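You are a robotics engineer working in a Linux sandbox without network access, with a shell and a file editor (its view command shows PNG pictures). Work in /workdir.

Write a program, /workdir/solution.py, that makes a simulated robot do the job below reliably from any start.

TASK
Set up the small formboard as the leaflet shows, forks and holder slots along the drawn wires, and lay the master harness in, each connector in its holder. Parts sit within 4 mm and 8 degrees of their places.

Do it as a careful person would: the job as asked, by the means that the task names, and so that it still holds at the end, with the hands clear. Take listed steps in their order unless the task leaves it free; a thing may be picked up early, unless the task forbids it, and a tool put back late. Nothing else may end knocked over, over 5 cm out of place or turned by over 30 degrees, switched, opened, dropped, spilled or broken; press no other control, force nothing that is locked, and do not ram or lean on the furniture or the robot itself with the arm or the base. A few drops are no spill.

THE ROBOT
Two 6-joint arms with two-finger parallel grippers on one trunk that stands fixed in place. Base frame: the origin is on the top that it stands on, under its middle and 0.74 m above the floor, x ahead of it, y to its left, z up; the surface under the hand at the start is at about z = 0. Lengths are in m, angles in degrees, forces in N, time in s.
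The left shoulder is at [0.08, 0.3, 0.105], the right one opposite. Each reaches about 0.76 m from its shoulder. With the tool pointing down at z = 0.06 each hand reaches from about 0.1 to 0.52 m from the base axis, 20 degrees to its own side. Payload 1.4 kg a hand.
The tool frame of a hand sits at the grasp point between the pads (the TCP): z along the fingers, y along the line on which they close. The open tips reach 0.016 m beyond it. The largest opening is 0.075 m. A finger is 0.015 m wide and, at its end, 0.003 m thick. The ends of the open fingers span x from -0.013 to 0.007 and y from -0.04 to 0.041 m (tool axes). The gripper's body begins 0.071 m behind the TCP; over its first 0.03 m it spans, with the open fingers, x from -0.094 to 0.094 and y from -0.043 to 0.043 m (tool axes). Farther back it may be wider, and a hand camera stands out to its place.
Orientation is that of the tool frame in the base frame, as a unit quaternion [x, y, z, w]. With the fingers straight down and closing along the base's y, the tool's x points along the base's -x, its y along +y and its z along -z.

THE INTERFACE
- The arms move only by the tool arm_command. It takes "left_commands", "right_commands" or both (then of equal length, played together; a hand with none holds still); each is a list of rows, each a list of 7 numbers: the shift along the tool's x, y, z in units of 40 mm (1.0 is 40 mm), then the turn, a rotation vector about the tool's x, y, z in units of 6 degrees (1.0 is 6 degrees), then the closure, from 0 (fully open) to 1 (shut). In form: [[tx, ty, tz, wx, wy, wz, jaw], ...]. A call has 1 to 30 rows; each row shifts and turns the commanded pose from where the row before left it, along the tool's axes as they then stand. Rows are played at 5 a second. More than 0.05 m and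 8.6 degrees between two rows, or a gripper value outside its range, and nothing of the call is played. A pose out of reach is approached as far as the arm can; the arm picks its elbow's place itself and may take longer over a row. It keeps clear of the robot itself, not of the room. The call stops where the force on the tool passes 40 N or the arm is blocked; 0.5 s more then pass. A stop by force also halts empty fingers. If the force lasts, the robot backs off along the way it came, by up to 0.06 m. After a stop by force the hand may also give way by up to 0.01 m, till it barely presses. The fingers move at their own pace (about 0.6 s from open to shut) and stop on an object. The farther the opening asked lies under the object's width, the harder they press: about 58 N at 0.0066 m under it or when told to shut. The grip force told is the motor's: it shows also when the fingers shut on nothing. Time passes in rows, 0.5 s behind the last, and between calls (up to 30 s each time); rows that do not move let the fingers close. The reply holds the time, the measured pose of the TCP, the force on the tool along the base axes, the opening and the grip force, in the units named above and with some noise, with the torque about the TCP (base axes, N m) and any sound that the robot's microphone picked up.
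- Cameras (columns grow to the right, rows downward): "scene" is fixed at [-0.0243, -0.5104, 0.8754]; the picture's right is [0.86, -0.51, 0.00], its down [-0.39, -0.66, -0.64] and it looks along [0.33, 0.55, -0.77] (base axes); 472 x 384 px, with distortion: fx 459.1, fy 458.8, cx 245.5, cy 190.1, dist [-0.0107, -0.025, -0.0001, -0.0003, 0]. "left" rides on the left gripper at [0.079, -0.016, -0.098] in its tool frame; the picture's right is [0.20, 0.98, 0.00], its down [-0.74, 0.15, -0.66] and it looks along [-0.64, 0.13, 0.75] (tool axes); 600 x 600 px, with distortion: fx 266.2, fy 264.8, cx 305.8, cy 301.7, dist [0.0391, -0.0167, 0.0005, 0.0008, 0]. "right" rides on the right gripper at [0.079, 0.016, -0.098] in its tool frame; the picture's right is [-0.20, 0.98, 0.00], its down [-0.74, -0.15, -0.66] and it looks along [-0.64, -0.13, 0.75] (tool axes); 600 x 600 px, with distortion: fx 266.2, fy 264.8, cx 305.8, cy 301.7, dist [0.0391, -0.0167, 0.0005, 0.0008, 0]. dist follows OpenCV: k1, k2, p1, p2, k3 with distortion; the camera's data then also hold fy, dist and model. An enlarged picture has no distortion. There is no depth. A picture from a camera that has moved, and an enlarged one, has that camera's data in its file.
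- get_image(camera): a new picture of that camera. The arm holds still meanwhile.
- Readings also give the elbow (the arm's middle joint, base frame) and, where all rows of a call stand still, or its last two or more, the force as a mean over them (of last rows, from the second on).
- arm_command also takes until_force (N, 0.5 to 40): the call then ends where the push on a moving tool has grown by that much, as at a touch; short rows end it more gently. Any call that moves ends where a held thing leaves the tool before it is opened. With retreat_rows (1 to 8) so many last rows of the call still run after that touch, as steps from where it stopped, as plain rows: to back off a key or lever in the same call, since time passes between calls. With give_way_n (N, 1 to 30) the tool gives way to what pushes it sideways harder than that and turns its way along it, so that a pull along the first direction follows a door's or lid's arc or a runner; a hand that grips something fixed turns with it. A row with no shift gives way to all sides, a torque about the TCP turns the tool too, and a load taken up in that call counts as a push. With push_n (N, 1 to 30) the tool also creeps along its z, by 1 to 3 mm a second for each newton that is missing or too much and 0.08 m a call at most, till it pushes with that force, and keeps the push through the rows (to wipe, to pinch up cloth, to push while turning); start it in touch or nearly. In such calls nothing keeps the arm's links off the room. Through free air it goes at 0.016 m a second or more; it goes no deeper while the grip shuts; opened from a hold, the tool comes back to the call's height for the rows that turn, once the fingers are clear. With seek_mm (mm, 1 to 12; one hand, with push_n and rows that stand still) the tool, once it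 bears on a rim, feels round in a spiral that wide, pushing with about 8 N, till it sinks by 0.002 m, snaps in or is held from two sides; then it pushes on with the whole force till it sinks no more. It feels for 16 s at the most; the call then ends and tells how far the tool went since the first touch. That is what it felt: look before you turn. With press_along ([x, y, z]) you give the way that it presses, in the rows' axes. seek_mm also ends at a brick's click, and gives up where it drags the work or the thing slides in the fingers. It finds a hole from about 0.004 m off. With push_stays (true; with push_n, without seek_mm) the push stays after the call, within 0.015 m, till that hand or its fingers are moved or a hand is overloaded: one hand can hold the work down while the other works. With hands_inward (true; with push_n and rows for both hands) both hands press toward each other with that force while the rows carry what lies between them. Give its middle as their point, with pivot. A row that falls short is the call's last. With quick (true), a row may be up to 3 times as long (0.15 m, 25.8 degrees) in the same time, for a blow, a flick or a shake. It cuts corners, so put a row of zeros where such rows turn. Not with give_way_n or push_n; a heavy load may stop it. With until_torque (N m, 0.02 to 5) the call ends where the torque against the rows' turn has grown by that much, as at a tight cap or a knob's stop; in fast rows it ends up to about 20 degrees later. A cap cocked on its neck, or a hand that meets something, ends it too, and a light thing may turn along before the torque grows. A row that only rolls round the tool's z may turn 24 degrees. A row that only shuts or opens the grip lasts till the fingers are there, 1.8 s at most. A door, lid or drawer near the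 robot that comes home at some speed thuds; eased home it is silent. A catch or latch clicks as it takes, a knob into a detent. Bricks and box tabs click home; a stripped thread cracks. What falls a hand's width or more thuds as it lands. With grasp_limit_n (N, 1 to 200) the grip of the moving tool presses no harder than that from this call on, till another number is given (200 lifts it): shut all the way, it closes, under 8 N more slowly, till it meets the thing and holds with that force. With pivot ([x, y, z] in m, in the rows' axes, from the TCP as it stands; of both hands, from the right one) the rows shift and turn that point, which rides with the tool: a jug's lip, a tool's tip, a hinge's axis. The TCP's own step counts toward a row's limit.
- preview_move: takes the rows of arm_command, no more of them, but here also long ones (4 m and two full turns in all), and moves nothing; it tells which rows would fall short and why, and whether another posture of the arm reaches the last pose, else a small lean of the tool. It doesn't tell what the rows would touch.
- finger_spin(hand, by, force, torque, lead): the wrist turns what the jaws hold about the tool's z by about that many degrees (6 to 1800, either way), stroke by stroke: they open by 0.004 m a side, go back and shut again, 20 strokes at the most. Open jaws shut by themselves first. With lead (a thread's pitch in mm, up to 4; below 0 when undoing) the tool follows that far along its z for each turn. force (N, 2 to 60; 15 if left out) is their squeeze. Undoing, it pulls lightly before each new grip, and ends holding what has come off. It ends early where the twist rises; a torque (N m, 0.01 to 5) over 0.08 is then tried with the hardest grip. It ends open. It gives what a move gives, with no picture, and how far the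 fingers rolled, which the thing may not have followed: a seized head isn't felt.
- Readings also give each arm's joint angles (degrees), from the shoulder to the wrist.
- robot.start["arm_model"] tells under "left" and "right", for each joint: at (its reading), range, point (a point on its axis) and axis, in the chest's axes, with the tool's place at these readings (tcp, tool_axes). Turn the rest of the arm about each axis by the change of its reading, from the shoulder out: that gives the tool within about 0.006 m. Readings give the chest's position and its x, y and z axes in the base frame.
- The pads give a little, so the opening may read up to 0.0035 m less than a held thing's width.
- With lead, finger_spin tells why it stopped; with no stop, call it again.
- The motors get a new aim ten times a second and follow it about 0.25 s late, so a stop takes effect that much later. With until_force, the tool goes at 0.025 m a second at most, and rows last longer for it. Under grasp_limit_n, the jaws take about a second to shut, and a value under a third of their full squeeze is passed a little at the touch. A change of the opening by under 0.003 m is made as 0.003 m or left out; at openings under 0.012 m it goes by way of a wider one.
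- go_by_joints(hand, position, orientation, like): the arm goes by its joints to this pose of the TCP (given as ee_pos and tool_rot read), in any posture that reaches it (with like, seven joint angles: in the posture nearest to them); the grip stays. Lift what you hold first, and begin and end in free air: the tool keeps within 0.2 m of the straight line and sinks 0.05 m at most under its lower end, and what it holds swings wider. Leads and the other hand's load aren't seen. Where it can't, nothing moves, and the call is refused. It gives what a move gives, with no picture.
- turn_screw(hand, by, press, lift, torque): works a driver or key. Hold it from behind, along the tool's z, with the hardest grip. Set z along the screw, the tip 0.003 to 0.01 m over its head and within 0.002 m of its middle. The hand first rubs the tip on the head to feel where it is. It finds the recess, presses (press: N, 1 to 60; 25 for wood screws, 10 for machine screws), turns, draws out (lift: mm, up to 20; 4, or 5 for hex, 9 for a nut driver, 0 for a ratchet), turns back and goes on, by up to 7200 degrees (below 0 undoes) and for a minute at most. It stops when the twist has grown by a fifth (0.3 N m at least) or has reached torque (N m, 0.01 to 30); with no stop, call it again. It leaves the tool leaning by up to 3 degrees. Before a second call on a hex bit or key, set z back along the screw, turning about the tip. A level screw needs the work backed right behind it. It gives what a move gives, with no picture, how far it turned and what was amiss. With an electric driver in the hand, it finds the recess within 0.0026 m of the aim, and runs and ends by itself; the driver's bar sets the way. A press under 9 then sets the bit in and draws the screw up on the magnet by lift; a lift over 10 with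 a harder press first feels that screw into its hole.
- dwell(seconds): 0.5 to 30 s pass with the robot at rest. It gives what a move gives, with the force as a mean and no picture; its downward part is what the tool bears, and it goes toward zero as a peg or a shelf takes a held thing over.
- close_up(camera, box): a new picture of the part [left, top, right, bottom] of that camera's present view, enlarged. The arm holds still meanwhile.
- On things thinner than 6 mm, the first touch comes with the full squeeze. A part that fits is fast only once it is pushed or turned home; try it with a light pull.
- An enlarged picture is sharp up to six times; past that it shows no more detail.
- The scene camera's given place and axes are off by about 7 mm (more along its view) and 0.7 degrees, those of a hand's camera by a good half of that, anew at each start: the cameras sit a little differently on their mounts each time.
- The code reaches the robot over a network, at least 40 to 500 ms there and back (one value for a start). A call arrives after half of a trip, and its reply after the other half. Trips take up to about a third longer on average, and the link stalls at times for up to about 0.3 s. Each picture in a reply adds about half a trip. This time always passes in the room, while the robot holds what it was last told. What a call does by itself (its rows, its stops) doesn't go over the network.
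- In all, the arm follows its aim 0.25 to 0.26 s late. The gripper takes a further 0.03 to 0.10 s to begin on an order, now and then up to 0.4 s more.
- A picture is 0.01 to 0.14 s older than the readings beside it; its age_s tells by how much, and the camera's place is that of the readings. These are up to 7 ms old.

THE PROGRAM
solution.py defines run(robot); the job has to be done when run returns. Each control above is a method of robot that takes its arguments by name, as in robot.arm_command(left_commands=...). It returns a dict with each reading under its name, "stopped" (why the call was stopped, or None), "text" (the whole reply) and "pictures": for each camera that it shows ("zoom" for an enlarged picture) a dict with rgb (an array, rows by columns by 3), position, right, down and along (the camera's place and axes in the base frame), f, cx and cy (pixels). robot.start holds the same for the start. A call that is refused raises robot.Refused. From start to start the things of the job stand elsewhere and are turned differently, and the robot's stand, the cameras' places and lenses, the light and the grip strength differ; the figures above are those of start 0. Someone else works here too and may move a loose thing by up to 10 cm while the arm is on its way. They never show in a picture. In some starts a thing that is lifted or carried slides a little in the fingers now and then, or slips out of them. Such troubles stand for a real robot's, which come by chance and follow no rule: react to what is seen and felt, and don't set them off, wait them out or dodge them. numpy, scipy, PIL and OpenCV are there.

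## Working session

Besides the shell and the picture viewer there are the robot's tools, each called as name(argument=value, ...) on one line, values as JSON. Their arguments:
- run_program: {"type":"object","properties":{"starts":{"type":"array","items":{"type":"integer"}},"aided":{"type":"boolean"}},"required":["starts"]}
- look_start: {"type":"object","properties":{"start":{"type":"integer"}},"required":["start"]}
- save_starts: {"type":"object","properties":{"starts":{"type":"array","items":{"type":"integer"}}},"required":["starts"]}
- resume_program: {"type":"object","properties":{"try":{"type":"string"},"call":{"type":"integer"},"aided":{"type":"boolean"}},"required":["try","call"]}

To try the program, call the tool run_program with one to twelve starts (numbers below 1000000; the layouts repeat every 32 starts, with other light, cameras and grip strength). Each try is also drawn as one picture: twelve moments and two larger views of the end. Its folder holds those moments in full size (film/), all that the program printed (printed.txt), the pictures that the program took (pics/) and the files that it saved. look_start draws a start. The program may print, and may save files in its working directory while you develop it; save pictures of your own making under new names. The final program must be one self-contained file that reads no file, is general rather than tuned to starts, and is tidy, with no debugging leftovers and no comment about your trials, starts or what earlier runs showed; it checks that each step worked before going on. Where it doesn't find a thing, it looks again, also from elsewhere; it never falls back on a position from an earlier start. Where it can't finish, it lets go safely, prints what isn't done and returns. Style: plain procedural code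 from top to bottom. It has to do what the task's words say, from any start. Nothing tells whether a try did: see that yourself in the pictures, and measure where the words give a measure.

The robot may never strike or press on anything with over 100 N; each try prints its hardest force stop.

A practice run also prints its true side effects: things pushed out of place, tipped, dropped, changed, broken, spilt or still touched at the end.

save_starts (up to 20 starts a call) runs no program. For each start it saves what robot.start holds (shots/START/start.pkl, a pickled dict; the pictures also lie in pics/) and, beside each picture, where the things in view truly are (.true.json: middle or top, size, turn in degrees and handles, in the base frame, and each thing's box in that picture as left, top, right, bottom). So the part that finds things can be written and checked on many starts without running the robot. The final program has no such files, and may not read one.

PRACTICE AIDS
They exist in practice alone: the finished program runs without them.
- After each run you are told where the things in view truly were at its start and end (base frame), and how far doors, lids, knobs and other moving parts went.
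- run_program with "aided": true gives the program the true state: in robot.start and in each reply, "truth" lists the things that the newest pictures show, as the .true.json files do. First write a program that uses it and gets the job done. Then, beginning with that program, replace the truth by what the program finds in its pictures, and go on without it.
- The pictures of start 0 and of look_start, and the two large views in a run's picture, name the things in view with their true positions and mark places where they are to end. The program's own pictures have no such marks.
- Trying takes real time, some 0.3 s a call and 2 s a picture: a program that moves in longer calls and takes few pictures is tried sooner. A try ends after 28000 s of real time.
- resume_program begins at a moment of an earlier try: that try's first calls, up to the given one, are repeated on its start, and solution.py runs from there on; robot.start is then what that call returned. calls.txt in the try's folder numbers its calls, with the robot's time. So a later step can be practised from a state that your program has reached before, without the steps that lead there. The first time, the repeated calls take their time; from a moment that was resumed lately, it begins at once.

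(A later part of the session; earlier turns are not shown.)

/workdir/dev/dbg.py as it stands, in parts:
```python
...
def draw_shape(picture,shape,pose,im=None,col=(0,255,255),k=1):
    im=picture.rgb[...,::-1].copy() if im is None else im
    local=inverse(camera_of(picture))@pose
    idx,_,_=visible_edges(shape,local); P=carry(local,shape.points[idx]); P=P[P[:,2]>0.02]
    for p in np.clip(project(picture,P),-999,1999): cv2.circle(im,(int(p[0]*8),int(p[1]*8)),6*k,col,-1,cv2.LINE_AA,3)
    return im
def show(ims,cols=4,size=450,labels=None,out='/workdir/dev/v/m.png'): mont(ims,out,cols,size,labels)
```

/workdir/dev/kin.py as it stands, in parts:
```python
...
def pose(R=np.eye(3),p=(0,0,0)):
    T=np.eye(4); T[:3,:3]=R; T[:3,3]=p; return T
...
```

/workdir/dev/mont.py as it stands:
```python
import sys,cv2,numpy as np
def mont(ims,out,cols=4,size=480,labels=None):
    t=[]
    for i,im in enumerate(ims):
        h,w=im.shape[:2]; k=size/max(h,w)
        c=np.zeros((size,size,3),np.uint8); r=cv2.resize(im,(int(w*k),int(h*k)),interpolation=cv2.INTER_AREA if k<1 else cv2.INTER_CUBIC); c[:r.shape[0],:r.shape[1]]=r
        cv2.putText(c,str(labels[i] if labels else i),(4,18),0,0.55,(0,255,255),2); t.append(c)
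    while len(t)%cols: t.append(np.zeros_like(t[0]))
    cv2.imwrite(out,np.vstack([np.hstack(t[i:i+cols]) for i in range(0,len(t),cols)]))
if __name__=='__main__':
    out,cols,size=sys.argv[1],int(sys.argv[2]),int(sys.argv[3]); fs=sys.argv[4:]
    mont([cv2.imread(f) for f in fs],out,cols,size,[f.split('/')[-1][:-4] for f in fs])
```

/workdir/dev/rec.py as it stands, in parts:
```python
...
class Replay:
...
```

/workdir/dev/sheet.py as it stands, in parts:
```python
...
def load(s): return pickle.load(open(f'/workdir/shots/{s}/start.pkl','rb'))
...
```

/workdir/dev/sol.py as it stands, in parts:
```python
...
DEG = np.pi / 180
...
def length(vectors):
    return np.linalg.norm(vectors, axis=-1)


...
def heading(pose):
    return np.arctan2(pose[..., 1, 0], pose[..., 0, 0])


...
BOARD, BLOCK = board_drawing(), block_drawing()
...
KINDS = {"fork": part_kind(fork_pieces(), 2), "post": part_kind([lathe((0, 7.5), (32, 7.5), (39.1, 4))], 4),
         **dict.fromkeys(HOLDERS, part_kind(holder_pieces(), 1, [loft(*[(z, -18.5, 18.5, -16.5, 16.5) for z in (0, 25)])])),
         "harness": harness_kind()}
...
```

```bash
cd /workdir/runs/010_start1; wc -l log.txt; cut -c1-190 log.txt | head -120
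```

```text
559 log.txt
[153 433s] fork [ 0.259 -0.313  0.014] t0 r w23 tool 20>20 -> ('fork', 112, 0, 0) [0.32 0.09] c0.5
[155 440s]   refit 0.86 242 428 [-0.7, 0.8, 0.1, -0.1, 0.8, 0.4]
[155 440s]   gap 0.008 13.4
[157 445s]   above off [-0.4  0.2 -0.3] ang 0.3 F [-0.2, -0.2, 0.3] w 0.039 ["right joints allow a turn about the tool's z of: [10.0, -230.0]"]
[157 445s]   settled off [-0.4  0.2 -0.3] ang 0.3 F [-0.2, -0.2, 0.3] w 0.039 ["right joints allow a turn about the tool's z of: [10.0, -230.0]"]
[158 447s]   down off [0.1 2.2 0.4] ang 0.2 F [-0.6, -0.6, 0.6] w 0.039 ["right joints allow a turn about the tool's z of: [10.0, -230.0]"]
[161 452s]   settled off [-0.1  0.3 -0.6] ang 0.3 F [-0.1, 0.6, -0.9] w 0.039 ["right joints allow a turn about the tool's z of: [10.0, -230.0]"]
[162 454s]   shut off [-0.1  0.3 -0.6] ang 0.3 F [-0.5, 0.1, 0.3] w 0.0223 ["right joints allow a turn about the tool's z of: [10.0, -230.0]"]
[164 458s]   lifted off [ 1.5 -1.4 -1.6] ang 0.4 F [-0.6, -0.8, -1.9] w 0.0223 ["right joints allow a turn about the tool's z of: [10.0, -240.0]"]
[165 458s]   load 0.72 110 [-0.7, -0.7, 1.3, -0.7, 0.9, 0.1]
[165 458s]   fork [ 0.258 -0.314  0.014] t1 r w23 tool 20>19 -> ('fork', 112, 0, 0) [0.32 0.09] c0.1
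[169 471s]   load 0.57 90 [0.5, -0.1, -0.6, 0.4, -1.2, 0.1]
[170 471s]   plate 0.88 583 [-1.5, -1.5, 0.1, -0.1, -0.1, 0.2]
[171 474s]   entry off [-0.9 -1.7 -0.5] ang 0.5 F [3.6, 4.0, 0.6] w 0.0221 ["right joints allow a turn about the tool's z of: [160.0, -80.0]"]
[174 479s]   settled off [0.6 0.4 0. ] ang 0.2 F [1.3, 1.0, 0.4] w 0.0221 ["right joints allow a turn about the tool's z of: [160.0, -80.0]"]
[175 481s]   in off [ 0.6 -0.1 14. ] ang 0.2 F [-0.4, -0.1, 0.1] w 0.0221 ["right joints allow a turn about the tool's z of: [160.0, -80.0]"]
[176 483s]   in off [-0.4 -1.1  9.3] ang 0.5 F [1.2, -0.8, 1.0] w 0.0221 ["right joints allow a turn about the tool's z of: [160.0, -80.0]"]
[177 485s]   in off [-0.8 -1.   5.1] ang 0.5 F [0.8, 0.5, 1.1] w 0.0221 ["right joints allow a turn about the tool's z of: [160.0, -80.0]"]
[178 487s]   in off [-0.7 -0.9  0.8] ang 0.5 F [1.7, 1.0, 2.8] w 0.0221 ["right joints allow a turn about the tool's z of: [150.0, -80.0]"]
[179 489s]   pushed off [-0.6 -1.2 -0.4] ang 0.4 F [1.3, 0.3, 11.2] w 0.0221 ["right joints allow a turn about the tool's z of: [150.0, -80.0]"]
[180 491s]   opened 0.008 off [ 1.1  2.  -3.3] ang 0.6 F [-0.8, -1.0, 0.5] w 0.039 ["right joints allow a turn about the tool's z of: [150.0, -80.0]"]
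[183 495s]   refit 0.53 104 193 [0.9, 0.8, -0.6, 0.2, -3.5, -1.6]
[183 495s] fork [ 0.068 -0.162  0.014] t0 r w23 tool 30>30 -> ('fork', 30, 0, 0) [0.32 0.17] c1.5
[185 502s]   refit 0.84 213 439 [1.6, 1.9, -0.2, 0.2, -0.6, 0.1]
[185 502s]   gap 0.008 7.6
[187 507s]   above off [-1.8 -1.2 -0.1] ang 0.4 F [-0.4, 0.4, 0.2] w 0.039 ["right joints allow a turn about the tool's z of: [60.0, -10.0]"]
[190 511s]   settled off [ 0.6 -0.7  1.1] ang 0.2 F [-1.0, -0.8, 0.2] w 0.039 ["right joints allow a turn about the tool's z of: [60.0, -10.0]"]
[191 514s]   down off [-0.2  0.8  0.1] ang 0.3 F [0.6, 0.7, 0.1] w 0.039 ["right joints allow a turn about the tool's z of: [60.0, -10.0]"]
[191 514s]   settled off [-0.2  0.8  0.1] ang 0.3 F [0.6, 0.7, 0.1] w 0.039 ["right joints allow a turn about the tool's z of: [60.0, -10.0]"]
[192 515s]   shut off [0.  0.3 0.2] ang 0.3 F [1.2, -0.6, -0.3] w 0.0221 ["right joints allow a turn about the tool's z of: [60.0, -10.0]"]
[194 520s]   lifted off [-0.7 -0.1  1. ] ang 0.6 F [-0.9, -0.8, -0.4] w 0.0221 ["right joints allow a turn about the tool's z of: [230.0, -10.0]"]
[195 520s]   load 0.68 112 [-0.7, 0.5, -0.6, -0.2, -3.3, 0.1]
[195 520s]   fork [ 0.066 -0.163  0.014] t1 r w23 tool 27>27 -> block [ 0.28 -0.08] c3.0
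[198 528s]   load 0.57 93 [-0.5, 0.2, 0.2, 0.2, -0.0, -0.4]
[199 528s]   plate 0.93 294 [-0.6, 0.9, -0.5, 0.0, 0.0, 0.2]
[200 532s]   entry off [-1.5 -1.3 -0.3] ang 0.2 F [1.0, 0.5, 0.6] w 0.0221 ["right joints allow a turn about the tool's z of: [170.0, -70.0]"]
[203 536s]   settled off [-0.   0.6  0.9] ang 0.3 F [-0.1, -0.2, -0.4] w 0.0221 ["right joints allow a turn about the tool's z of: [180.0, -70.0]"]
[204 538s]   in off [-0.2  0.6 14.1] ang 0.4 F [-0.6, -1.0, 0.6] w 0.0221 ["right joints allow a turn about the tool's z of: [180.0, -70.0]"]
[205 540s]   in off [-0.3  1.  10.1] ang 0.4 F [0.1, -1.0, 0.9] w 0.0221 ["right joints allow a turn about the tool's z of: [180.0, -70.0]"]
[206 542s]   in off [-0.6  0.4  5.7] ang 0.4 F [-1.3, -0.2, -0.6] w 0.0221 ["right joints allow a turn about the tool's z of: [180.0, -70.0]"]
[207 544s]   in off [-0.3  1.1  2.5] ang 0.3 F [0.1, 0.5, -0.6] w 0.0221 ["right joints allow a turn about the tool's z of: [180.0, -70.0]"]
[208 546s]   pushed off [-0.   0.9 -0.6] ang 0.2 F [-2.8, -4.0, 14.4] w 0.0221 ["right joints allow a turn about the tool's z of: [180.0, -70.0]"]
[209 548s]   opened 0.008 off [-0.3 -0.6 -4. ] ang 0.4 F [-0.3, -0.6, 1.9] w 0.039 ["right joints allow a turn about the tool's z of: [180.0, -70.0]"]
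[212 552s]   refit 0.85 195 435 [0.4, -0.5, -0.1, -0.1, -0.4, -0.1]
[212 552s] fork [ 0.282 -0.079  0.021] t0 r w23 tool 30>30 -> ('fork', 30, 0, 0) [0.32 0.17] c0.6
[214 557s]   refit 0.91 189 442 [0.8, -0.4, -0.2, -0.2, -0.5, -0.0]
[214 557s]   gap 0.008 10.6
[216 562s]   above off [-0.3 -0.8 -0.5] ang 0.2 F [0.4, -0.4, 0.6] w 0.039 ["right joints allow a turn about the tool's z of: [180.0, -70.0]"]
[217 564s]   settled off [0.6 0.5 0.1] ang 0.2 F [-2.0, -0.7, -0.7] w 0.039 ["right joints allow a turn about the tool's z of: [180.0, -70.0]"]
[218 566s]   down off [-0.   0.9  1.3] ang 0.2 F [-0.5, 0.3, -0.2] w 0.039 ["right joints allow a turn about the tool's z of: [180.0, -70.0]"]
[220 569s]   settled off [ 0.1 -0.  -0.5] ang 0.2 F [-0.1, -0.8, 1.0] w 0.039 ["right joints allow a turn about the tool's z of: [180.0, -70.0]"]
[221 570s]   shut off [-0.4  0.4 -0.3] ang 0.4 F [-0.1, -0.6, 0.1] w 0.0222 ["right joints allow a turn about the tool's z of: [180.0, -70.0]"]
[223 575s]   lifted off [-0.6  0.6 -0.4] ang 0.3 F [-0.5, 0.4, -0.8] w 0.0221 ["right joints allow a turn about the tool's z of: [180.0, -60.0]"]
[224 575s]   load 0.6 100 [0.4, 0.6, -0.1, 0.3, -1.1, 0.2]
[224 575s]   fork [ 0.282 -0.078  0.021] t1 r w23 tool 29>29 -> ('fork', 30, 0, 0) [0.32 0.17] c0.1
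[227 581s]   load 0.54 93 [0.2, 0.1, 0.2, -0.1, -2.2, -0.2]
[228 581s]   plate 0.93 554 [-1.6, -1.3, 0.4, -0.1, -0.0, 0.2]
[229 585s]   entry off [-0.1  0.2  2.8] ang 0.5 F [-0.6, -1.9, -0.8] w 0.0221 ["right joints allow a turn about the tool's z of: [150.0, -90.0]"]
[231 588s]   settled off [-0.2  0.2  0.4] ang 0.1 F [-1.6, -3.1, -1.3] w 0.0221 ["right joints allow a turn about the tool's z of: [150.0, -90.0]"]
[232 590s]   in off [ 0.4  0.4 11. ] ang 0.3 F [2.0, 3.1, 0.6] w 0.0221 ["right joints allow a turn about the tool's z of: [150.0, -90.0]"]
[233 592s]   in off [0.5 0.5 7.5] ang 0.2 F [0.6, 1.6, 1.5] w 0.0221 ["right joints allow a turn about the tool's z of: [150.0, -90.0]"]
[234 594s]   in off [0.7 0.6 3.6] ang 0.3 F [0.7, 1.6, -0.2] w 0.0221 ["right joints allow a turn about the tool's z of: [150.0, -90.0]"]
[235 596s]   in off [0.5 0.5 0.8] ang 0.4 F [2.1, 3.0, 3.3] w 0.0221 ["right joints allow a turn about the tool's z of: [150.0, -90.0]"]
[236 598s]   pushed off [-0.3  0.6 -2.4] ang 0.3 F [-2.0, -4.9, 10.3] w 0.0221 ["right joints allow a turn about the tool's z of: [150.0, -90.0]"]
[237 600s]   opened 0.008 off [ 0.  -0.6 -5.6] ang 0.4 F [-1.3, -0.8, 1.7] w 0.039 ["right joints allow a turn about the tool's z of: [150.0, -90.0]"]
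[239 603s]   refit 0.54 135 228 [-0.0, -1.0, -0.2, 0.1, 2.8, -1.5]
[239 603s] fork [ 0.515 -0.145  0.014] t0 r w23 tool 40>40 -> ('fork', -35, 0, 0) [0.32 0.23] c1.3
[241 609s]   refit 0.86 247 475 [1.0, 0.6, 0.6, -0.2, -0.7, 0.2]
[241 609s]   gap 0.008 21.9
[243 614s]   above off [-0.4 -2.2  0.7] ang 0.3 F [-0.4, -0.4, 1.3] w 0.039 ["right joints allow a turn about the tool's z of: [150.0, -90.0]"]
[244 615s]   settled off [ 0.1 -0.2 -0. ] ang 0.3 F [-1.3, -0.5, 0.0] w 0.039 ["right joints allow a turn about the tool's z of: [150.0, -90.0]"]
[245 617s]   down off [ 0.8 -0.1 -0.4] ang 0.2 F [0.2, 0.9, 1.0] w 0.039 ["right joints allow a turn about the tool's z of: [150.0, -90.0]"]
[248 622s]   settled off [-0.5  0.   0.5] ang 0.3 F [0.2, 0.0, 0.0] w 0.039 ["right joints allow a turn about the tool's z of: [150.0, -90.0]"]
[249 624s]   shut off [ 0.2 -0.3  1.5] ang 0.4 F [-0.9, -0.1, 0.7] w 0.0221 ["right joints allow a turn about the tool's z of: [150.0, -90.0]"]
[251 628s]   lifted off [ 0.3  0.8 -1.8] ang 0.5 F [1.3, 0.2, -0.7] w 0.0221 ["right joints allow a turn about the tool's z of: [150.0, -90.0]"]
[252 628s]   load 0.61 118 [0.4, 0.6, -0.5, -0.1, -3.9, 0.2]
[252 628s]   fork [ 0.515 -0.143  0.015] t1 r w23 tool 37>36 -> block [ 0.23 -0.08] c3.0
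[255 636s]   load 0.64 125 [0.5, 0.0, -0.2, -0.2, -0.6, -0.2]
[256 636s]   plate 0.96 504 [0.8, -0.3, -0.4, -0.0, -0.1, -0.1]
[257 640s]   entry off [0.3 0.3 0.7] ang 0.1 F [-0.6, -0.9, 0.8] w 0.0221 ["right joints allow a turn about the tool's z of: [50.0, -190.0]"]
[260 644s]   settled off [-0.5 -0.2 -0.1] ang 0.3 F [0.5, 0.4, 1.2] w 0.0221 ["right joints allow a turn about the tool's z of: [50.0, -190.0]"]
[261 646s]   in off [-0.3  0.5 13.5] ang 0.3 F [0.4, -0.8, 0.4] w 0.0221 ["right joints allow a turn about the tool's z of: [50.0, -190.0]"]
[262 648s]   in off [ 0.8  0.9 10.5] ang 0.4 F [-0.2, -0.4, 0.6] w 0.0221 ["right joints allow a turn about the tool's z of: [50.0, -190.0]"]
[263 650s]   in off [1.3 0.4 6.2] ang 0.5 F [0.9, 0.1, 0.9] w 0.0221 ["right joints allow a turn about the tool's z of: [50.0, -190.0]"]
[264 652s]   in off [1.7 0.2 2.2] ang 0.5 F [-0.2, 0.3, 0.7] w 0.022 ["right joints allow a turn about the tool's z of: [50.0, -190.0]"]
[265 654s]   pushed off [ 1.9 -0.6 -0.6] ang 0.8 F [-2.7, 0.7, 8.0] w 0.022 ["right joints allow a turn about the tool's z of: [50.0, -190.0]"]
[266 656s]   opened 0.008 off [-0.4 -0.2 -2.6] ang 0.7 F [0.2, 0.5, 0.1] w 0.039 ["right joints allow a turn about the tool's z of: [50.0, -190.0]"]
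[269 660s]   refit 0.94 197 444 [0.4, 0.5, -0.2, 0.0, -0.8, 0.3]
[269 660s] fork [ 0.226 -0.079  0.021] t0 r w23 tool 40>40 -> ('fork', -35, 0, 0) [0.32 0.23] c1.3
[271 665s]   refit 0.96 188 462 [0.9, 0.2, -0.4, -0.2, -0.9, 0.1]
[271 665s]   gap 0.008 16.3
[273 670s]   above off [2.  0.3 1.6] ang 0.6 F [-0.4, 0.6, 0.0] w 0.039 ["right joints allow a turn about the tool's z of: [50.0, -190.0]"]
[275 673s]   settled off [-0.  -0.5  0.3] ang 0.3 F [0.1, 1.0, -0.3] w 0.039 ["right joints allow a turn about the tool's z of: [50.0, -190.0]"]
[276 675s]   down off [-0.7  0.8 -0.2] ang 0.1 F [1.9, 0.2, 0.6] w 0.039 ["right joints allow a turn about the tool's z of: [50.0, -190.0]"]
[277 677s]   settled off [ 0.1 -0.5 -0.7] ang 0.1 F [-0.5, 2.3, 0.0] w 0.039 ["right joints allow a turn about the tool's z of: [50.0, -190.0]"]
[278 678s]   shut off [ 0.  -0.4 -0.7] ang 0.1 F [-0.6, 0.6, 0.3] w 0.022 ["right joints allow a turn about the tool's z of: [50.0, -190.0]"]
[280 683s]   lifted off [0.1 0.6 0.7] ang 0.6 F [0.1, -0.1, -1.1] w 0.022 ["right joints allow a turn about the tool's z of: [50.0, -200.0]"]
[281 683s]   load 0.58 111 [1.5, 0.3, 0.5, -0.3, -4.3, -0.7]
[281 683s]   fork [ 0.227 -0.079  0.021] t1 r w23 tool 37>36 -> board [0.26 0.13] c5.8
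[284 690s]   load 0.58 85 [0.6, -0.2, -0.2, -0.1, -0.5, -2.9]
[285 690s]   plate 0.89 706 [0.2, 1.0, 0.5, 0.0, -0.1, -0.2]
[286 694s]   entry off [ 0.7 -0.2  0.4] ang 0.4 F [-0.1, 2.6, 0.3] w 0.022 ["right joints allow a turn about the tool's z of: [50.0, -190.0]"]
[287 696s]   settled off [ 0.3 -0.   0.1] ang 0.4 F [1.7, 1.4, 0.5] w 0.022 ["right joints allow a turn about the tool's z of: [50.0, -190.0]"]
[288 698s]   in off [-0.2  0.7 14. ] ang 0.4 F [0.0, -1.5, 0.3] w 0.022 ["right joints allow a turn about the tool's z of: [50.0, -190.0]"]
[289 700s]   in off [ 0.3  0.1 12.5] ang 0.3 F [0.4, 1.3, 4.9] w 0.022 ["right joints allow a turn about the tool's z of: [50.0, -190.0]"]
[290 702s]   in off [ 2.2 -0.5  8.7] ang 0.7 F [0.2, -0.7, 1.1] w 0.022 ["right joints allow a turn about the tool's z of: [50.0, -190.0]"]
[291 704s]   in off [ 2.3 -0.5  7.5] ang 0.7 F [-1.0, 0.6, 10.2] w 0.022 ["right joints allow a turn about the tool's z of: [50.0, -190.0]"]
[292 706s]   pushed off [ 2.7 -0.8  7. ] ang 0.8 F [-2.2, 0.3, 10.1] w 0.022 ["right joints allow a turn about the tool's z of: [50.0, -190.0]"]
[293 708s]   opened 0.008 off [-1.1  1.6 -6.1] ang 0.2 F [-0.5, -0.3, 0.2] w 0.039 ["right joints allow a turn about the tool's z of: [50.0, -190.0]"]
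[296 712s]   refit 0.88 192 411 [-0.3, 0.5, 0.3, -0.1, -0.7, 0.2]
[296 712s] fork [0.259 0.128 0.026] t0 r w23 tool 40>40 -> ('fork', -35, 0, 0) [0.32 0.23] c1.3
[298 716s]   refit 0.87 199 412 [-0.0, 0.5, 0.2, -0.2, -0.8, -0.0]
[298 716s]   gap 0.008 16.8
[300 721s]   above off [1.1 0.9 1.4] ang 0.3 F [-0.2, -1.3, 0.4] w 0.039 ["right joints allow a turn about the tool's z of: [40.0, -190.0]"]
[302 724s]   settled off [-0.1  0.6  0.2] ang 0.1 F [-0.1, -0.9, -0.9] w 0.039 ["right joints allow a turn about the tool's z of: [40.0, -190.0]"]
[303 726s]   down off [ 0.3 -0.5  2.1] ang 0.1 F [-0.9, 0.5, 0.7] w 0.039 ["right joints allow a turn about the tool's z of: [40.0, -190.0]"]
[304 728s]   settled off [-0.5  0.  -0.7] ang 0.1 F [0.6, -0.1, 0.0] w 0.039 ["right joints allow a turn about the tool's z of: [40.0, -190.0]"]
[305 729s]   shut off [-0.1 -0.4 -1.5] ang 0.2 F [-0.4, 2.0, 2.0] w 0.0222 ["right joints allow a turn about the tool's z of: [40.0, -190.0]"]
[307 734s]   lifted off [ 0.3 -1.1  1.6] ang 0.4 F [-0.6, -3.0, -0.7] w 0.0221 ["right joints allow a turn about the tool's z of: [40.0, -200.0]"]
[308 734s]   load 0.57 110 [2.2, 0.2, 1.6, -0.9, -3.1, -0.5]
```

View /workdir/runs/010_start1/film.png

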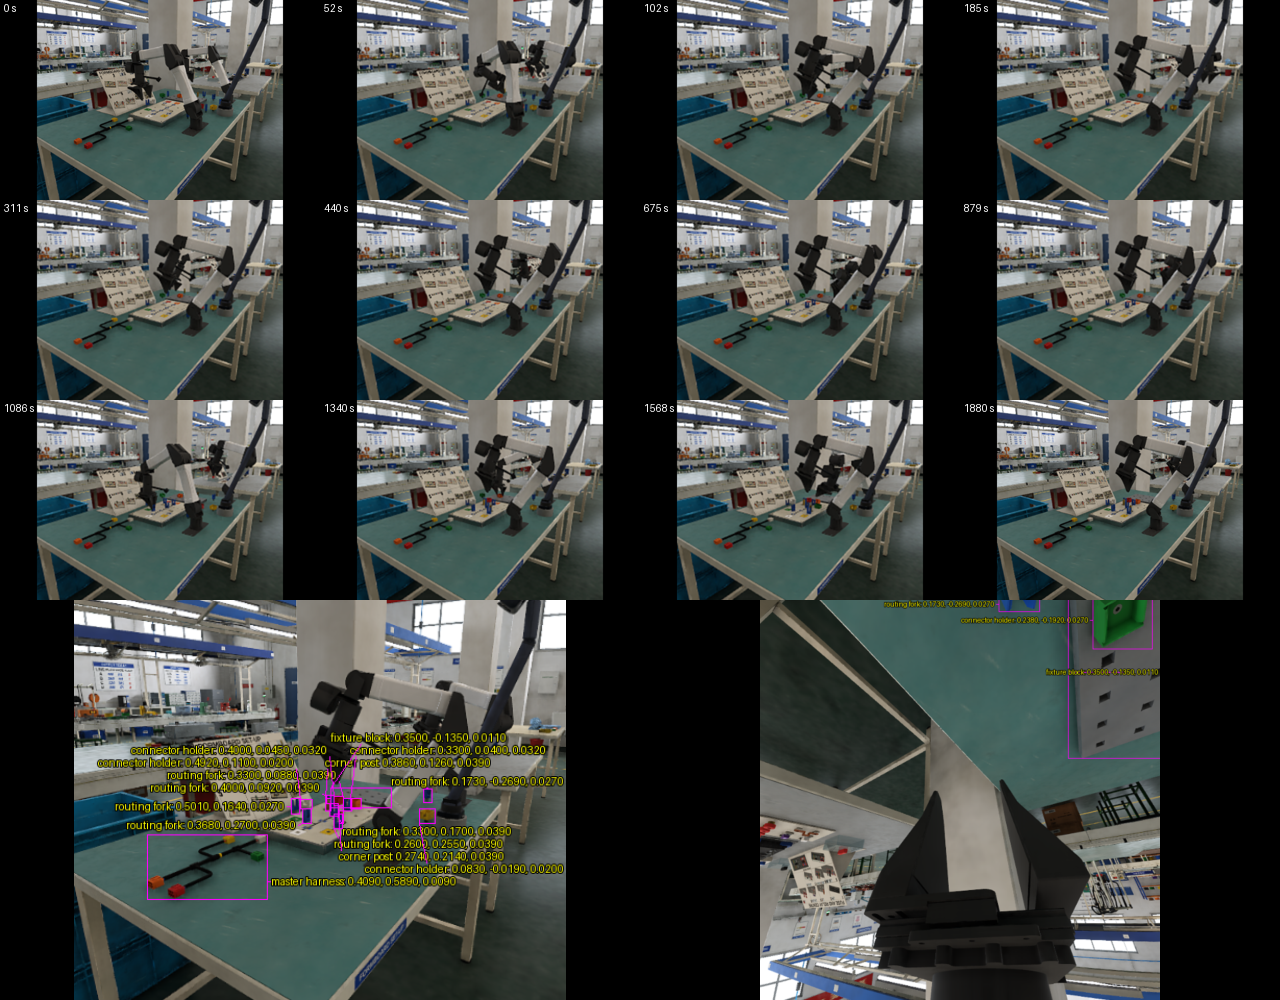

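```bash
cd /workdir/runs; for r in 010_start1 010_start3; do echo $r; sed -E 's/ \["(left|right) joints allow[^"]*"\]//' $r/log.txt > /tmp/$r.txt; grep -vE '   (above|settled|down|shut|lifted|entry|in|opened|gap|plate) ' /tmp/$r.txt | awk '{ if ($3=="load"||$3=="refit") printf " |%s %s %s", $3,$4,$5; else if ($3=="pushed") printf " |P %s %s %s %s", $5,$6,$7,$8; else if ($0 ~ /s\]   [a-z]+ \[/) {sub(/.*tool/,""); printf " ||%s", $0} else printf "\n%s", $0 }' | cut -c1-260; echo; done
```

```text
010_start1

[153 433s] fork [ 0.259 -0.313  0.014] t0 r w23 tool 20>20 -> ('fork', 112, 0, 0) [0.32 0.09] c0.5 |refit 0.86 242 |load 0.72 110 || 20>19 -> ('fork', 112, 0, 0) [0.32 0.09] c0.1 |load 0.57 90 |P [-0.6 -1.2 -0.4] ang |refit 0.53 104
[183 495s] fork [ 0.068 -0.162  0.014] t0 r w23 tool 30>30 -> ('fork', 30, 0, 0) [0.32 0.17] c1.5 |refit 0.84 213 |load 0.68 112 || 27>27 -> block [ 0.28 -0.08] c3.0 |load 0.57 93 |P [-0. 0.9 -0.6] ang |refit 0.85 195
[212 552s] fork [ 0.282 -0.079  0.021] t0 r w23 tool 30>30 -> ('fork', 30, 0, 0) [0.32 0.17] c0.6 |refit 0.91 189 |load 0.6 100 || 29>29 -> ('fork', 30, 0, 0) [0.32 0.17] c0.1 |load 0.54 93 |P [-0.3 0.6 -2.4] ang |refit 0.54 135
[239 603s] fork [ 0.515 -0.145  0.014] t0 r w23 tool 40>40 -> ('fork', -35, 0, 0) [0.32 0.23] c1.3 |refit 0.86 247 |load 0.61 118 || 37>36 -> block [ 0.23 -0.08] c3.0 |load 0.64 125 |P [ 1.9 -0.6 -0.6] |refit 0.94 197
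[269 660s] fork [ 0.226 -0.079  0.021] t0 r w23 tool 40>40 -> ('fork', -35, 0, 0) [0.32 0.23] c1.3 |refit 0.96 188 |load 0.58 111 || 37>36 -> board [0.26 0.13] c5.8 |load 0.58 85 |P [ 2.7 -0.8 7. |refit 0.88 192
[296 712s] fork [0.259 0.128 0.026] t0 r w23 tool 40>40 -> ('fork', -35, 0, 0) [0.32 0.23] c1.3 |refit 0.87 199 |load 0.57 110 || 38>37 -> block [ 0.23 -0.19] c19.5 |load 0.62 120 |P [ 1.7 -1.2 -1.4] |refit 0.95 185
[322 761s] fork [ 0.225 -0.195  0.021] t0 r w23 tool 40>40 -> ('fork', -35, 0, 0) [0.32 0.23] c1.3 |refit 0.95 188 |load 0.64 124 || 37>36 -> board [0.26 0.13] c10.8 |load 0.61 117 |P [ 1.6 -0.7 -0.9] |refit 0.87 199
[352 817s] fork [0.259 0.128 0.026] t0 r w23 tool 40>40 -> ('fork', -35, 0, 0) [0.32 0.23] c1.3 |refit 0.86 196 |load 0.56 82 || 37>37 -> block [ 0.23 -0.19] c24.5 |load 0.58 113 |P [ 0.7 0.2 -1.6] |refit 0.94 184
[381 871s] fork [ 0.225 -0.195  0.021] t0 r w23 tool 40>40 -> ('fork', -35, 0, 0) [0.32 0.23] c1.3 |refit 0.86 189 |load 0.64 124 || 36>35 -> board [0.26 0.13] c15.8 |load 0.59 116 |P [ 1.7 -0.2 1.1] |refit 0.82 162
[406 921s] fork [0.259 0.128 0.026] t0 r w23 tool 40>40 -> ('fork', -35, 0, 0) [0.32 0.23] c1.3 |refit 0.87 200 |load 0.58 112 || 37>36 -> block [ 0.23 -0.19] c29.5 |load 0.62 118 |P [ 2.1 0.9 -1.4] |refit 0.94 184
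[437 979s] fork [ 0.225 -0.195  0.021] t0 r w23 tool 30>30 -> ('fork', 108, 70, 0) [0.39 0.09] c0.6 |refit 0.81 177 |load 0.62 106 || 30>30 -> ('fork', 108, 70, 0) [0.39 0.09] c0.0 |load 0.56 96 |P [-0.9 0.8 -1.5] ang |refit 0.55 123
[464 1032s] fork [0.101 0.033 0.014] t0 l w23 tool 0>0 -> ('fork', -70, 38, 90) [0.36 0.27] c0.3 |refit 0.79 219 |load 0.76 108 || 1>0 -> ('fork', -70, 38, 90) [0.36 0.27] c0.0 |load 0.65 91 |P [ 0.6 -0.3 -2.3] |refit 0.67 132
[494 1093s] fork [0.145 0.204 0.014] t0 l w23 tool 0>0 -> ('fork', -55, -70, 0) [0.25 0.25] c0.3 |refit 0.82 226 |load 0.44 62 || 2>2 -> ('fork', -55, -70, 0) [0.25 0.25] c0.1 |load 0.61 79 |P [ 0.2 0.5 -1.2] |refit 0.55 121
[522 1146s] post [ 0.297 -0.271  0.014] t0 r w15 tool 30>30 -> ('post', 74, 56, 0) [0.37 0.12] c0.5 |refit 0.82 141 |load 0.71 69 || 29>29 -> ('post', 74, 56, 0) [0.37 0.12] c0.3 |load 0.63 63 |P [-0.7 -0.8 -2. ] |refit 0.55 69
[554 1210s] post [ 0.455 -0.332  0.014] t0 r w15 tool 30>30 -> ('post', -14, -56, 0) [0.26 0.21] c0.5 |refit 0.81 146 |load 0.75 82 || 30>30 -> ('post', -14, -56, 0) [0.26 0.21] c0.0 |load 0.74 80 |P [-0.9 -0.4 -2.3] ang |refit 0.41 57
[583 1267s] red [0.15  0.001 0.014] t0 r w37 tool 50>50 -> ('red', 155, 70, 180) [0.39 0.04] c1.9 |refit 0.68 243 |load 0.85 91 || 48>49 -> ('red', 155, 70, 180) [0.39 0.04] c0.4 |load 0.86 92 |P [ 0.6 0.2 -1.8] |refit 0.75 239
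[610 1321s] orange [ 0.394 -0.138  0.021] t0 r w33 tool 10>10 -> ('orange', 160, 0, 180) [0.32 0.04] c0.5 |refit 0.81 265 |load 0.71 149 || 12>12 -> ('orange', 160, 0, 180) [0.32 0.04] c0.0 |load 0.54 112 |P [-0.1 -1.5 -0.3] ang |refit 0.55 179
[639 1374s] green [ 0.538 -0.093  0.014] t0 r w33 tool 30>30 -> block [ 0.23 -0.19] c15.2 |refit 0.81 281 |load 0.65 138 || 32>32 -> board [0.26 0.13] c3.5 |load 0.82 174 |P [ 0.2 -0.4 -1.1] |refit 0.82 249
[667 1429s] green [0.259 0.128 0.026] t0 r w33 tool -20>-20 -> block [ 0.23 -0.19] c17.5 |refit 0.7 245 |load 0.54 153 || -20>-20 -> block [ 0.23 -0.19] c17.0 |load 0.75 214 |P [-0.4 0.2 -0.7] ang |refit 0.81 257
[697 1496s] green [ 0.225 -0.195  0.021] t0 r w33 tool 30>30 -> block [ 0.39 -0.08] c8.8 |refit 0.79 277 |load 0.71 146 || 27>29 -> board [0.26 0.13] c8.5 |load 0.81 164 |P [-0.2 0.3 -1.5] ang |refit 0.85 283
[728 1559s] green [0.259 0.128 0.026] t0 r w33 tool -20>-20 -> block [ 0.23 -0.19] c22.5 |refit 0.81 236 |load 0.52 131 || -26>-26 -> block [ 0.23 -0.19] c22.0 |load 0.62 158 |P [ 0.7 0.5 -0.3] |refit 0.88 280
[759 1628s] green [ 0.225 -0.195  0.021] t0 r w33 tool 0>0 -> block [ 0.34 -0.08] c13.7 |refit 0.85 277 |load 0.72 147 || 3>3 -> board [0.25 0.06] c14.4 |load 0.69 138 |P [-1.3 0.6 -1. ] |refit 0.79 290
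[788 1686s] green [0.249 0.058 0.026] t0 r w33 tool 10>10 -> block [ 0.23 -0.19] c27.5 |refit 0.74 261 |load 0.7 147 || 10>10 -> block [ 0.23 -0.19] c27.0 |load 0.78 157 |P [-1. 0.5 -0.1] ang |refit 0.86 275
[820 1745s] green [ 0.225 -0.195  0.021] t0 r w33 tool 30>30 -> board [0.26 0.13] c19.1 |refit 0.78 281 |load 0.71 146 || 27>29 -> board [0.25 0.06] c18.5 |load 0.8 166 |P [-1. 0.6 -0.9] ang |refit 0.81 291
[848 1798s] green [0.249 0.058 0.026] t0 r w33 tool 10>10 -> block [ 0.23 -0.19] c32.5 |refit 0.77 257 |load 0.68 141 || 9>9 -> block [ 0.23 -0.19] c32.0 |load 0.75 154 |P [ 0.4 1.3 -1.3] |refit 0.83 270
[877 1851s] harness [0.404 0.586 0.009] t0 l w9 tool 10>10 -> ('harness', 0, 0, 0) [0.32 0.2 ] c1.4 |refit 0.69 521

010_start3

[152 378s] fork [ 0.13  -0.15   0.014] t0 l w14 tool 40>40 -> ('fork', 112, 0, 0) [0.32 0.09] c1.2 |refit 0.83 153 |load 0.87 73 || 42>42 -> ('fork', -115, 0, 0) [0.32 0.32] c0.0 |load 0.7 58 |P [ 0.2 -0.3 -1.2] |refit 0.56 108
[182 426s] fork [ 0.135 -0.047  0.014] t0 l w23 tool 0>0 -> ('fork', -35, 0, 0) [0.32 0.24] c0.3 |refit 0.84 208 |load 0.74 102 || 1>1 -> ('fork', -35, 0, 0) [0.32 0.24] c0.0 |load 0.51 70 |P [ 0.7 0.4 -2. |refit 0.52 113
[211 473s] fork [0.167 0.043 0.014] t0 l w23 tool 0>0 -> ('fork', 30, 0, 0) [0.32 0.17] c0.3 |refit 0.81 200 |load 0.65 84 || 0>0 -> ('fork', 30, 0, 0) [0.32 0.17] c0.0 |load 0.52 69 |P [ 0.2 0.3 -1.9] |refit 0.63 135
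[240 519s] fork [ 0.103 -0.108  0.014] t0 l w23 tool 10>10 -> ('fork', 112, 0, 0) [0.32 0.09] c0.5 |refit 0.81 208 |load 0.74 131 || 10>10 -> ('fork', 112, 0, 0) [0.32 0.09] c0.0 |load 0.58 103 |P [ 1.2 0.4 -1.8] |refit 0.59 154
[269 561s] fork [ 0.179 -0.266  0.014] t0 r w23 tool 0>0 -> block [ 0.29 -0.19] c3.9 |refit 0.83 205 |load 0.84 129 || 1>0 -> block [ 0.23 -0.07] c3.1 |load 0.79 121 |P [ 0.4 0.2 -1.7] |refit 0.87 171
[297 607s] fork [ 0.234 -0.075  0.021] t0 r w23 tool 30>30 -> ('fork', 108, 70, 0) [0.39 0.1 ] c0.6 |refit 0.88 201 |load 0.68 111 || 28>28 -> ('fork', 108, 70, 0) [0.39 0.1 ] c0.9 |load 0.57 93 |P [ 0.1 0.1 -0.6] |refit 0.55 123
[327 650s] fork [ 0.567 -0.105  0.014] t0 r w23 tool 60>60 -> ('fork', -55, -70, 0) [0.25 0.26] c1.5 |refit 0.71 204 |load 0.69 112 || 58>58 -> ('fork', -55, -70, 0) [0.25 0.26] c0.0 |load 0.71 130 |P [-0.5 0.7 -1.4] ang |refit 0.69 158
[356 692s] fork [ 0.613 -0.038  0.014] t0 r w23 tool 60>60 -> block [ 0.24 -0.13] c7.2 |refit 0.75 218 |load 0.72 107 || 54>53 -> block [ 0.4  -0.07] c3.1 |load 0.64 108 |P [-1.6 2.8 0.4] ang |refit 0.84 219
[383 735s] fork [ 0.402 -0.073  0.021] t0 r w14 tool 60>60 -> ('fork', -70, 38, 90) [0.36 0.27] c5.1 |refit 0.79 125 |load 0.71 81 || 60>61 -> board [0.26 0.06] c6.3 |load 0.73 82 |P [ 0.5 -1.9 -0.4] |refit 0.89 140
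[411 777s] fork [0.255 0.062 0.026] t0 r w14 tool 60>60 -> ('fork', -70, 38, 90) [0.36 0.27] c3.9 |refit 0.77 123 |load 0.79 84 || 60>60 -> ('fork', -70, 38, 90) [0.36 0.27] c1.1 |load 0.74 85 |P [-0.7 -0.2 -1.5] ang |refit 0.49 93
[441 822s] post [0.13  0.103 0.014] t0 l w15 tool -40>-40 -> ('post', -14, -56, 0) [0.27 0.22] c0.6 |refit 0.66 83 |load 0.52 30 || -41>-38 -> block [ 0.23 -0.07] c3.8 |load 0.46 27 |P [2.1 0.5 8.4] ang |refit 0.73 81
[471 880s] post [ 0.234 -0.075  0.021] t0 l w15 tool 10>10 -> ('post', -14, -56, 0) [0.27 0.22] c0.4 |refit 0.67 82 |load 0.73 64 || 11>10 -> ('post', -14, -56, 0) [0.27 0.22] c0.0 |load 0.75 65 |P [ 0.7 0.8 -1.2] |refit 0.47 67
[502 932s] post [ 0.475 -0.003  0.014] t0 l w15 tool 20>20 -> ('post', 74, 56, 0) [0.38 0.13] c0.5 |refit 0.76 136 |load 0.72 68 || 21>21 -> ('post', 74, 56, 0) [0.38 0.13] c0.0 |load 0.79 73 |P [ 0.6 1. -1. |refit 0.52 62
[530 974s] white [ 0.32  -0.281  0.014] t0 r w33 tool -20>-20 -> block [ 0.29 -0.19] c3.7 |refit 0.79 265 |load 0.68 162 || -20>-20 -> board [0.26 0.13] c3.8 |load 0.55 132 |P [4. 0.5 7.4] ang |refit 0.43 115
[556 1018s] white [0.265 0.132 0.026] t0 r w33 tool -30>-30 -> block [ 0.46 -0.07] c17.7 |refit 0.13 37
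[558 1022s] orange [ 0.474 -0.283  0.014] t0 r w37 tool 50>50 -> ('orange', 160, 0, 180) [0.33 0.04] c1.9 |refit 0.74 243 |load 0.8 84 || 48>49 -> ('orange', 160, 0, 180) [0.33 0.04] c1.3 |load 0.87 92 |P [ 1. -0.8 -0.3] |refit 0.77 217
[584 1064s] red [ 0.427 -0.019  0.014] t0 r w37 tool 50>50 -> ('red', 155, 70, 180) [0.4  0.05] c2.2 |refit 0.78 215 |load 0.83 113 || 49>49 -> ('red', 155, 70, 180) [0.4  0.05] c0.3 |load 0.77 104 |P [ 0.6 -0.9 0.2] |refit 0.72 225
[615 1112s] green [ 0.35  -0.017  0.014] t0 r w33 tool 10>10 -> block [ 0.24 -0.19] c16.4 |refit 0.82 305 |load 0.68 148 || 13>12 -> block [ 0.24 -0.19] c14.5 |load 0.7 152 |P [-0.7 -0.5 1.3] ang |refit 0.82 265
[640 1148s] green [ 0.236 -0.191  0.021] t0 r w33 tool 30>30 -> block [ 0.4  -0.07] c6.3 |refit 0.86 273 |load 0.76 143 || 32>31 -> block [ 0.4  -0.07] c5.7 |load 0.74 139 |P [ 0.4 -0.7 -0.4] |refit 0.75 259
[672 1194s] green [ 0.402 -0.073  0.021] t0 r w33 tool 20>20 -> block [ 0.23 -0.07] c8.7 |refit 0.76 263 |load 0.65 130 || 17>19 -> board [0.26 0.13] c8.5 |load 0.79 162 |P [ 0.3 2.7 38.5] |refit 0.09 31
[697 1229s] green [0.265 0.132 0.026] t0 r w33 tool 20>20 -> block [ 0.24 -0.19] c22.5 |refit 0.06 20
[699 1232s] yellow [0.47  0.145 0.014] t0 r w33 tool 40>40 -> block [ 0.46 -0.07] c18.6 |refit 0.73 238
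[701 1236s] yellow [0.472 0.145 0.014] t0 r w33 tool 40>40 -> block [ 0.46 -0.07] c20.1 |refit 0.72 230 |load 0.82 136 || 41>40 -> block [ 0.46 -0.07] c15.9 |load 0.77 127 |P [-0.9 1.6 -1. ] |refit 0.7 250
[733 1282s] harness [0.385 0.613 0.009] t0 l w9 tool 10>10 -> ('harness', 0, 0, 0) [0.32 0.2 ] c1.4 |refit 0.72 559
```

```bash
cd /workdir/dev; cat > kview.py <<'E'
exec(open('/workdir/dev/dbg.py').read())
def truth_at(R,n):
    return R.log[n-1][2].get('truth') or []
def kload(run,n): return pickle.load(open(glob.glob(f'/workdir/runs/{run}/k/{n:04d}_*.pkl')[0],'rb'))
if __name__=='__main__':
    run=sys.argv[1]; R=Replay('/workdir/runs/'+run); ims=[];labels=[]
    for n in map(int,sys.argv[2:]):
        k=kload(run,n); shape=KINDS[k.thing.kind].shape if hasattr(k,'thing') else (BOARD if k.plate=='board' else BLOCK)
        ims.append(draw_shape(k.picture,shape,k.pose))
        near=sorted(truth_at(R,n),key=lambda t:length(np.array(t['centre'])-k.pose[:3,3]))[:1]
        labels.append(f"{n} tilt {np.degrees(np.arccos(k.pose[2,2])):.1f} "+''.join(f"true {t['tilt']} yaw {t['yaw']}/{heading(k.pose)/DEG:.1f}" for t in near))
    show(ims,3,500,labels)
E
python3 kview.py 010_start1 252 281 284 308 169 495
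```

```text
Traceback (most recent call last):
  File "/workdir/dev/kview.py", line 8, in <module>
    k=kload(run,n); shape=KINDS[k.thing.kind].shape if hasattr(k,'thing') else (BOARD if k.plate=='board' else BLOCK)
  File "/workdir/dev/kview.py", line 4, in kload
    def kload(run,n): return pickle.load(open(glob.glob(f'/workdir/runs/{run}/k/{n:04d}_*.pkl')[0],'rb'))
                                              ~~~~~~~~~~~~~~~~~~~~~~~~~~~~~~~~~~~~~~~~~~~~~~~~~^^^
IndexError: list index out of range
```

View /workdir/dev/v/m.png

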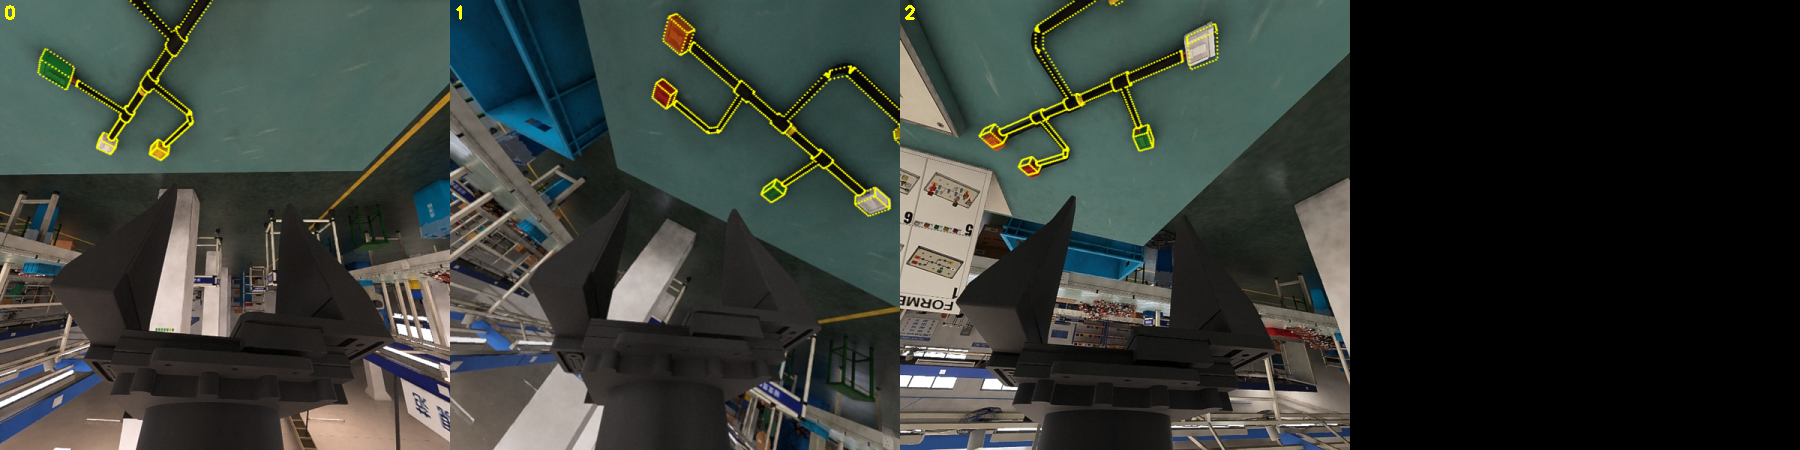

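```bash
cd /workdir/runs/010_start1; ls | head -30; ls k | head; ls k | wc -l; du -sh . ; df -h /workdir | tail -1
```

```text
calls.txt
film
film.png
job.pkl
k
log.txt
pics
printed.txt
rec.pkl
solution.py
0155_refit.pkl
0165_load.pkl
0169_load.pkl
0170_plate.pkl
0183_refit.pkl
0185_refit.pkl
0195_load.pkl
0198_load.pkl
0199_plate.pkl
0212_refit.pkl
126
290M	.
/dev/vda        252G  3.5G   78G   5% /
```

```bash
cd /workdir/dev; ls ../runs/010_start1/k | tr '\n' ' ' | cut -c1-900; python3 kview.py 010_start1 252 281 284 308 169 183
```

```text
0155_refit.pkl 0165_load.pkl 0169_load.pkl 0170_plate.pkl 0183_refit.pkl 0185_refit.pkl 0195_load.pkl 0198_load.pkl 0199_plate.pkl 0212_refit.pkl 0214_refit.pkl 0224_load.pkl 0227_load.pkl 0228_plate.pkl 0239_refit.pkl 0241_refit.pkl 0252_load.pkl 0255_load.pkl 0256_plate.pkl 0269_refit.pkl 0271_refit.pkl 0281_load.pkl 0284_load.pkl 0285_plate.pkl 0296_refit.pkl 0298_refit.pkl 0308_load.pkl 0311_load.pkl 0312_plate.pkl 0322_refit.pkl 0324_refit.pkl 0335_load.pkl 0338_load.pkl 0339_plate.pkl 0352_refit.pkl 0354_refit.pkl 0367_load.pkl 0370_load.pkl 0371_plate.pkl 0381_refit.pkl 0383_refit.pkl 0391_load.pkl 0394_load.pkl 0395_plate.pkl 0406_refit.pkl 0408_refit.pkl 0421_load.pkl 0424_load.pkl 0425_plate.pkl 0437_refit.pkl 0439_refit.pkl 0449_load.pkl 0452_load.pkl 0453_plate.pkl 0464_refit.pkl 0467_refit.pkl 0477_load.pkl 0480_load.pkl 0481_plate.pkl 0494_refit.pkl 0496_refit.pkl 0507_load
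```

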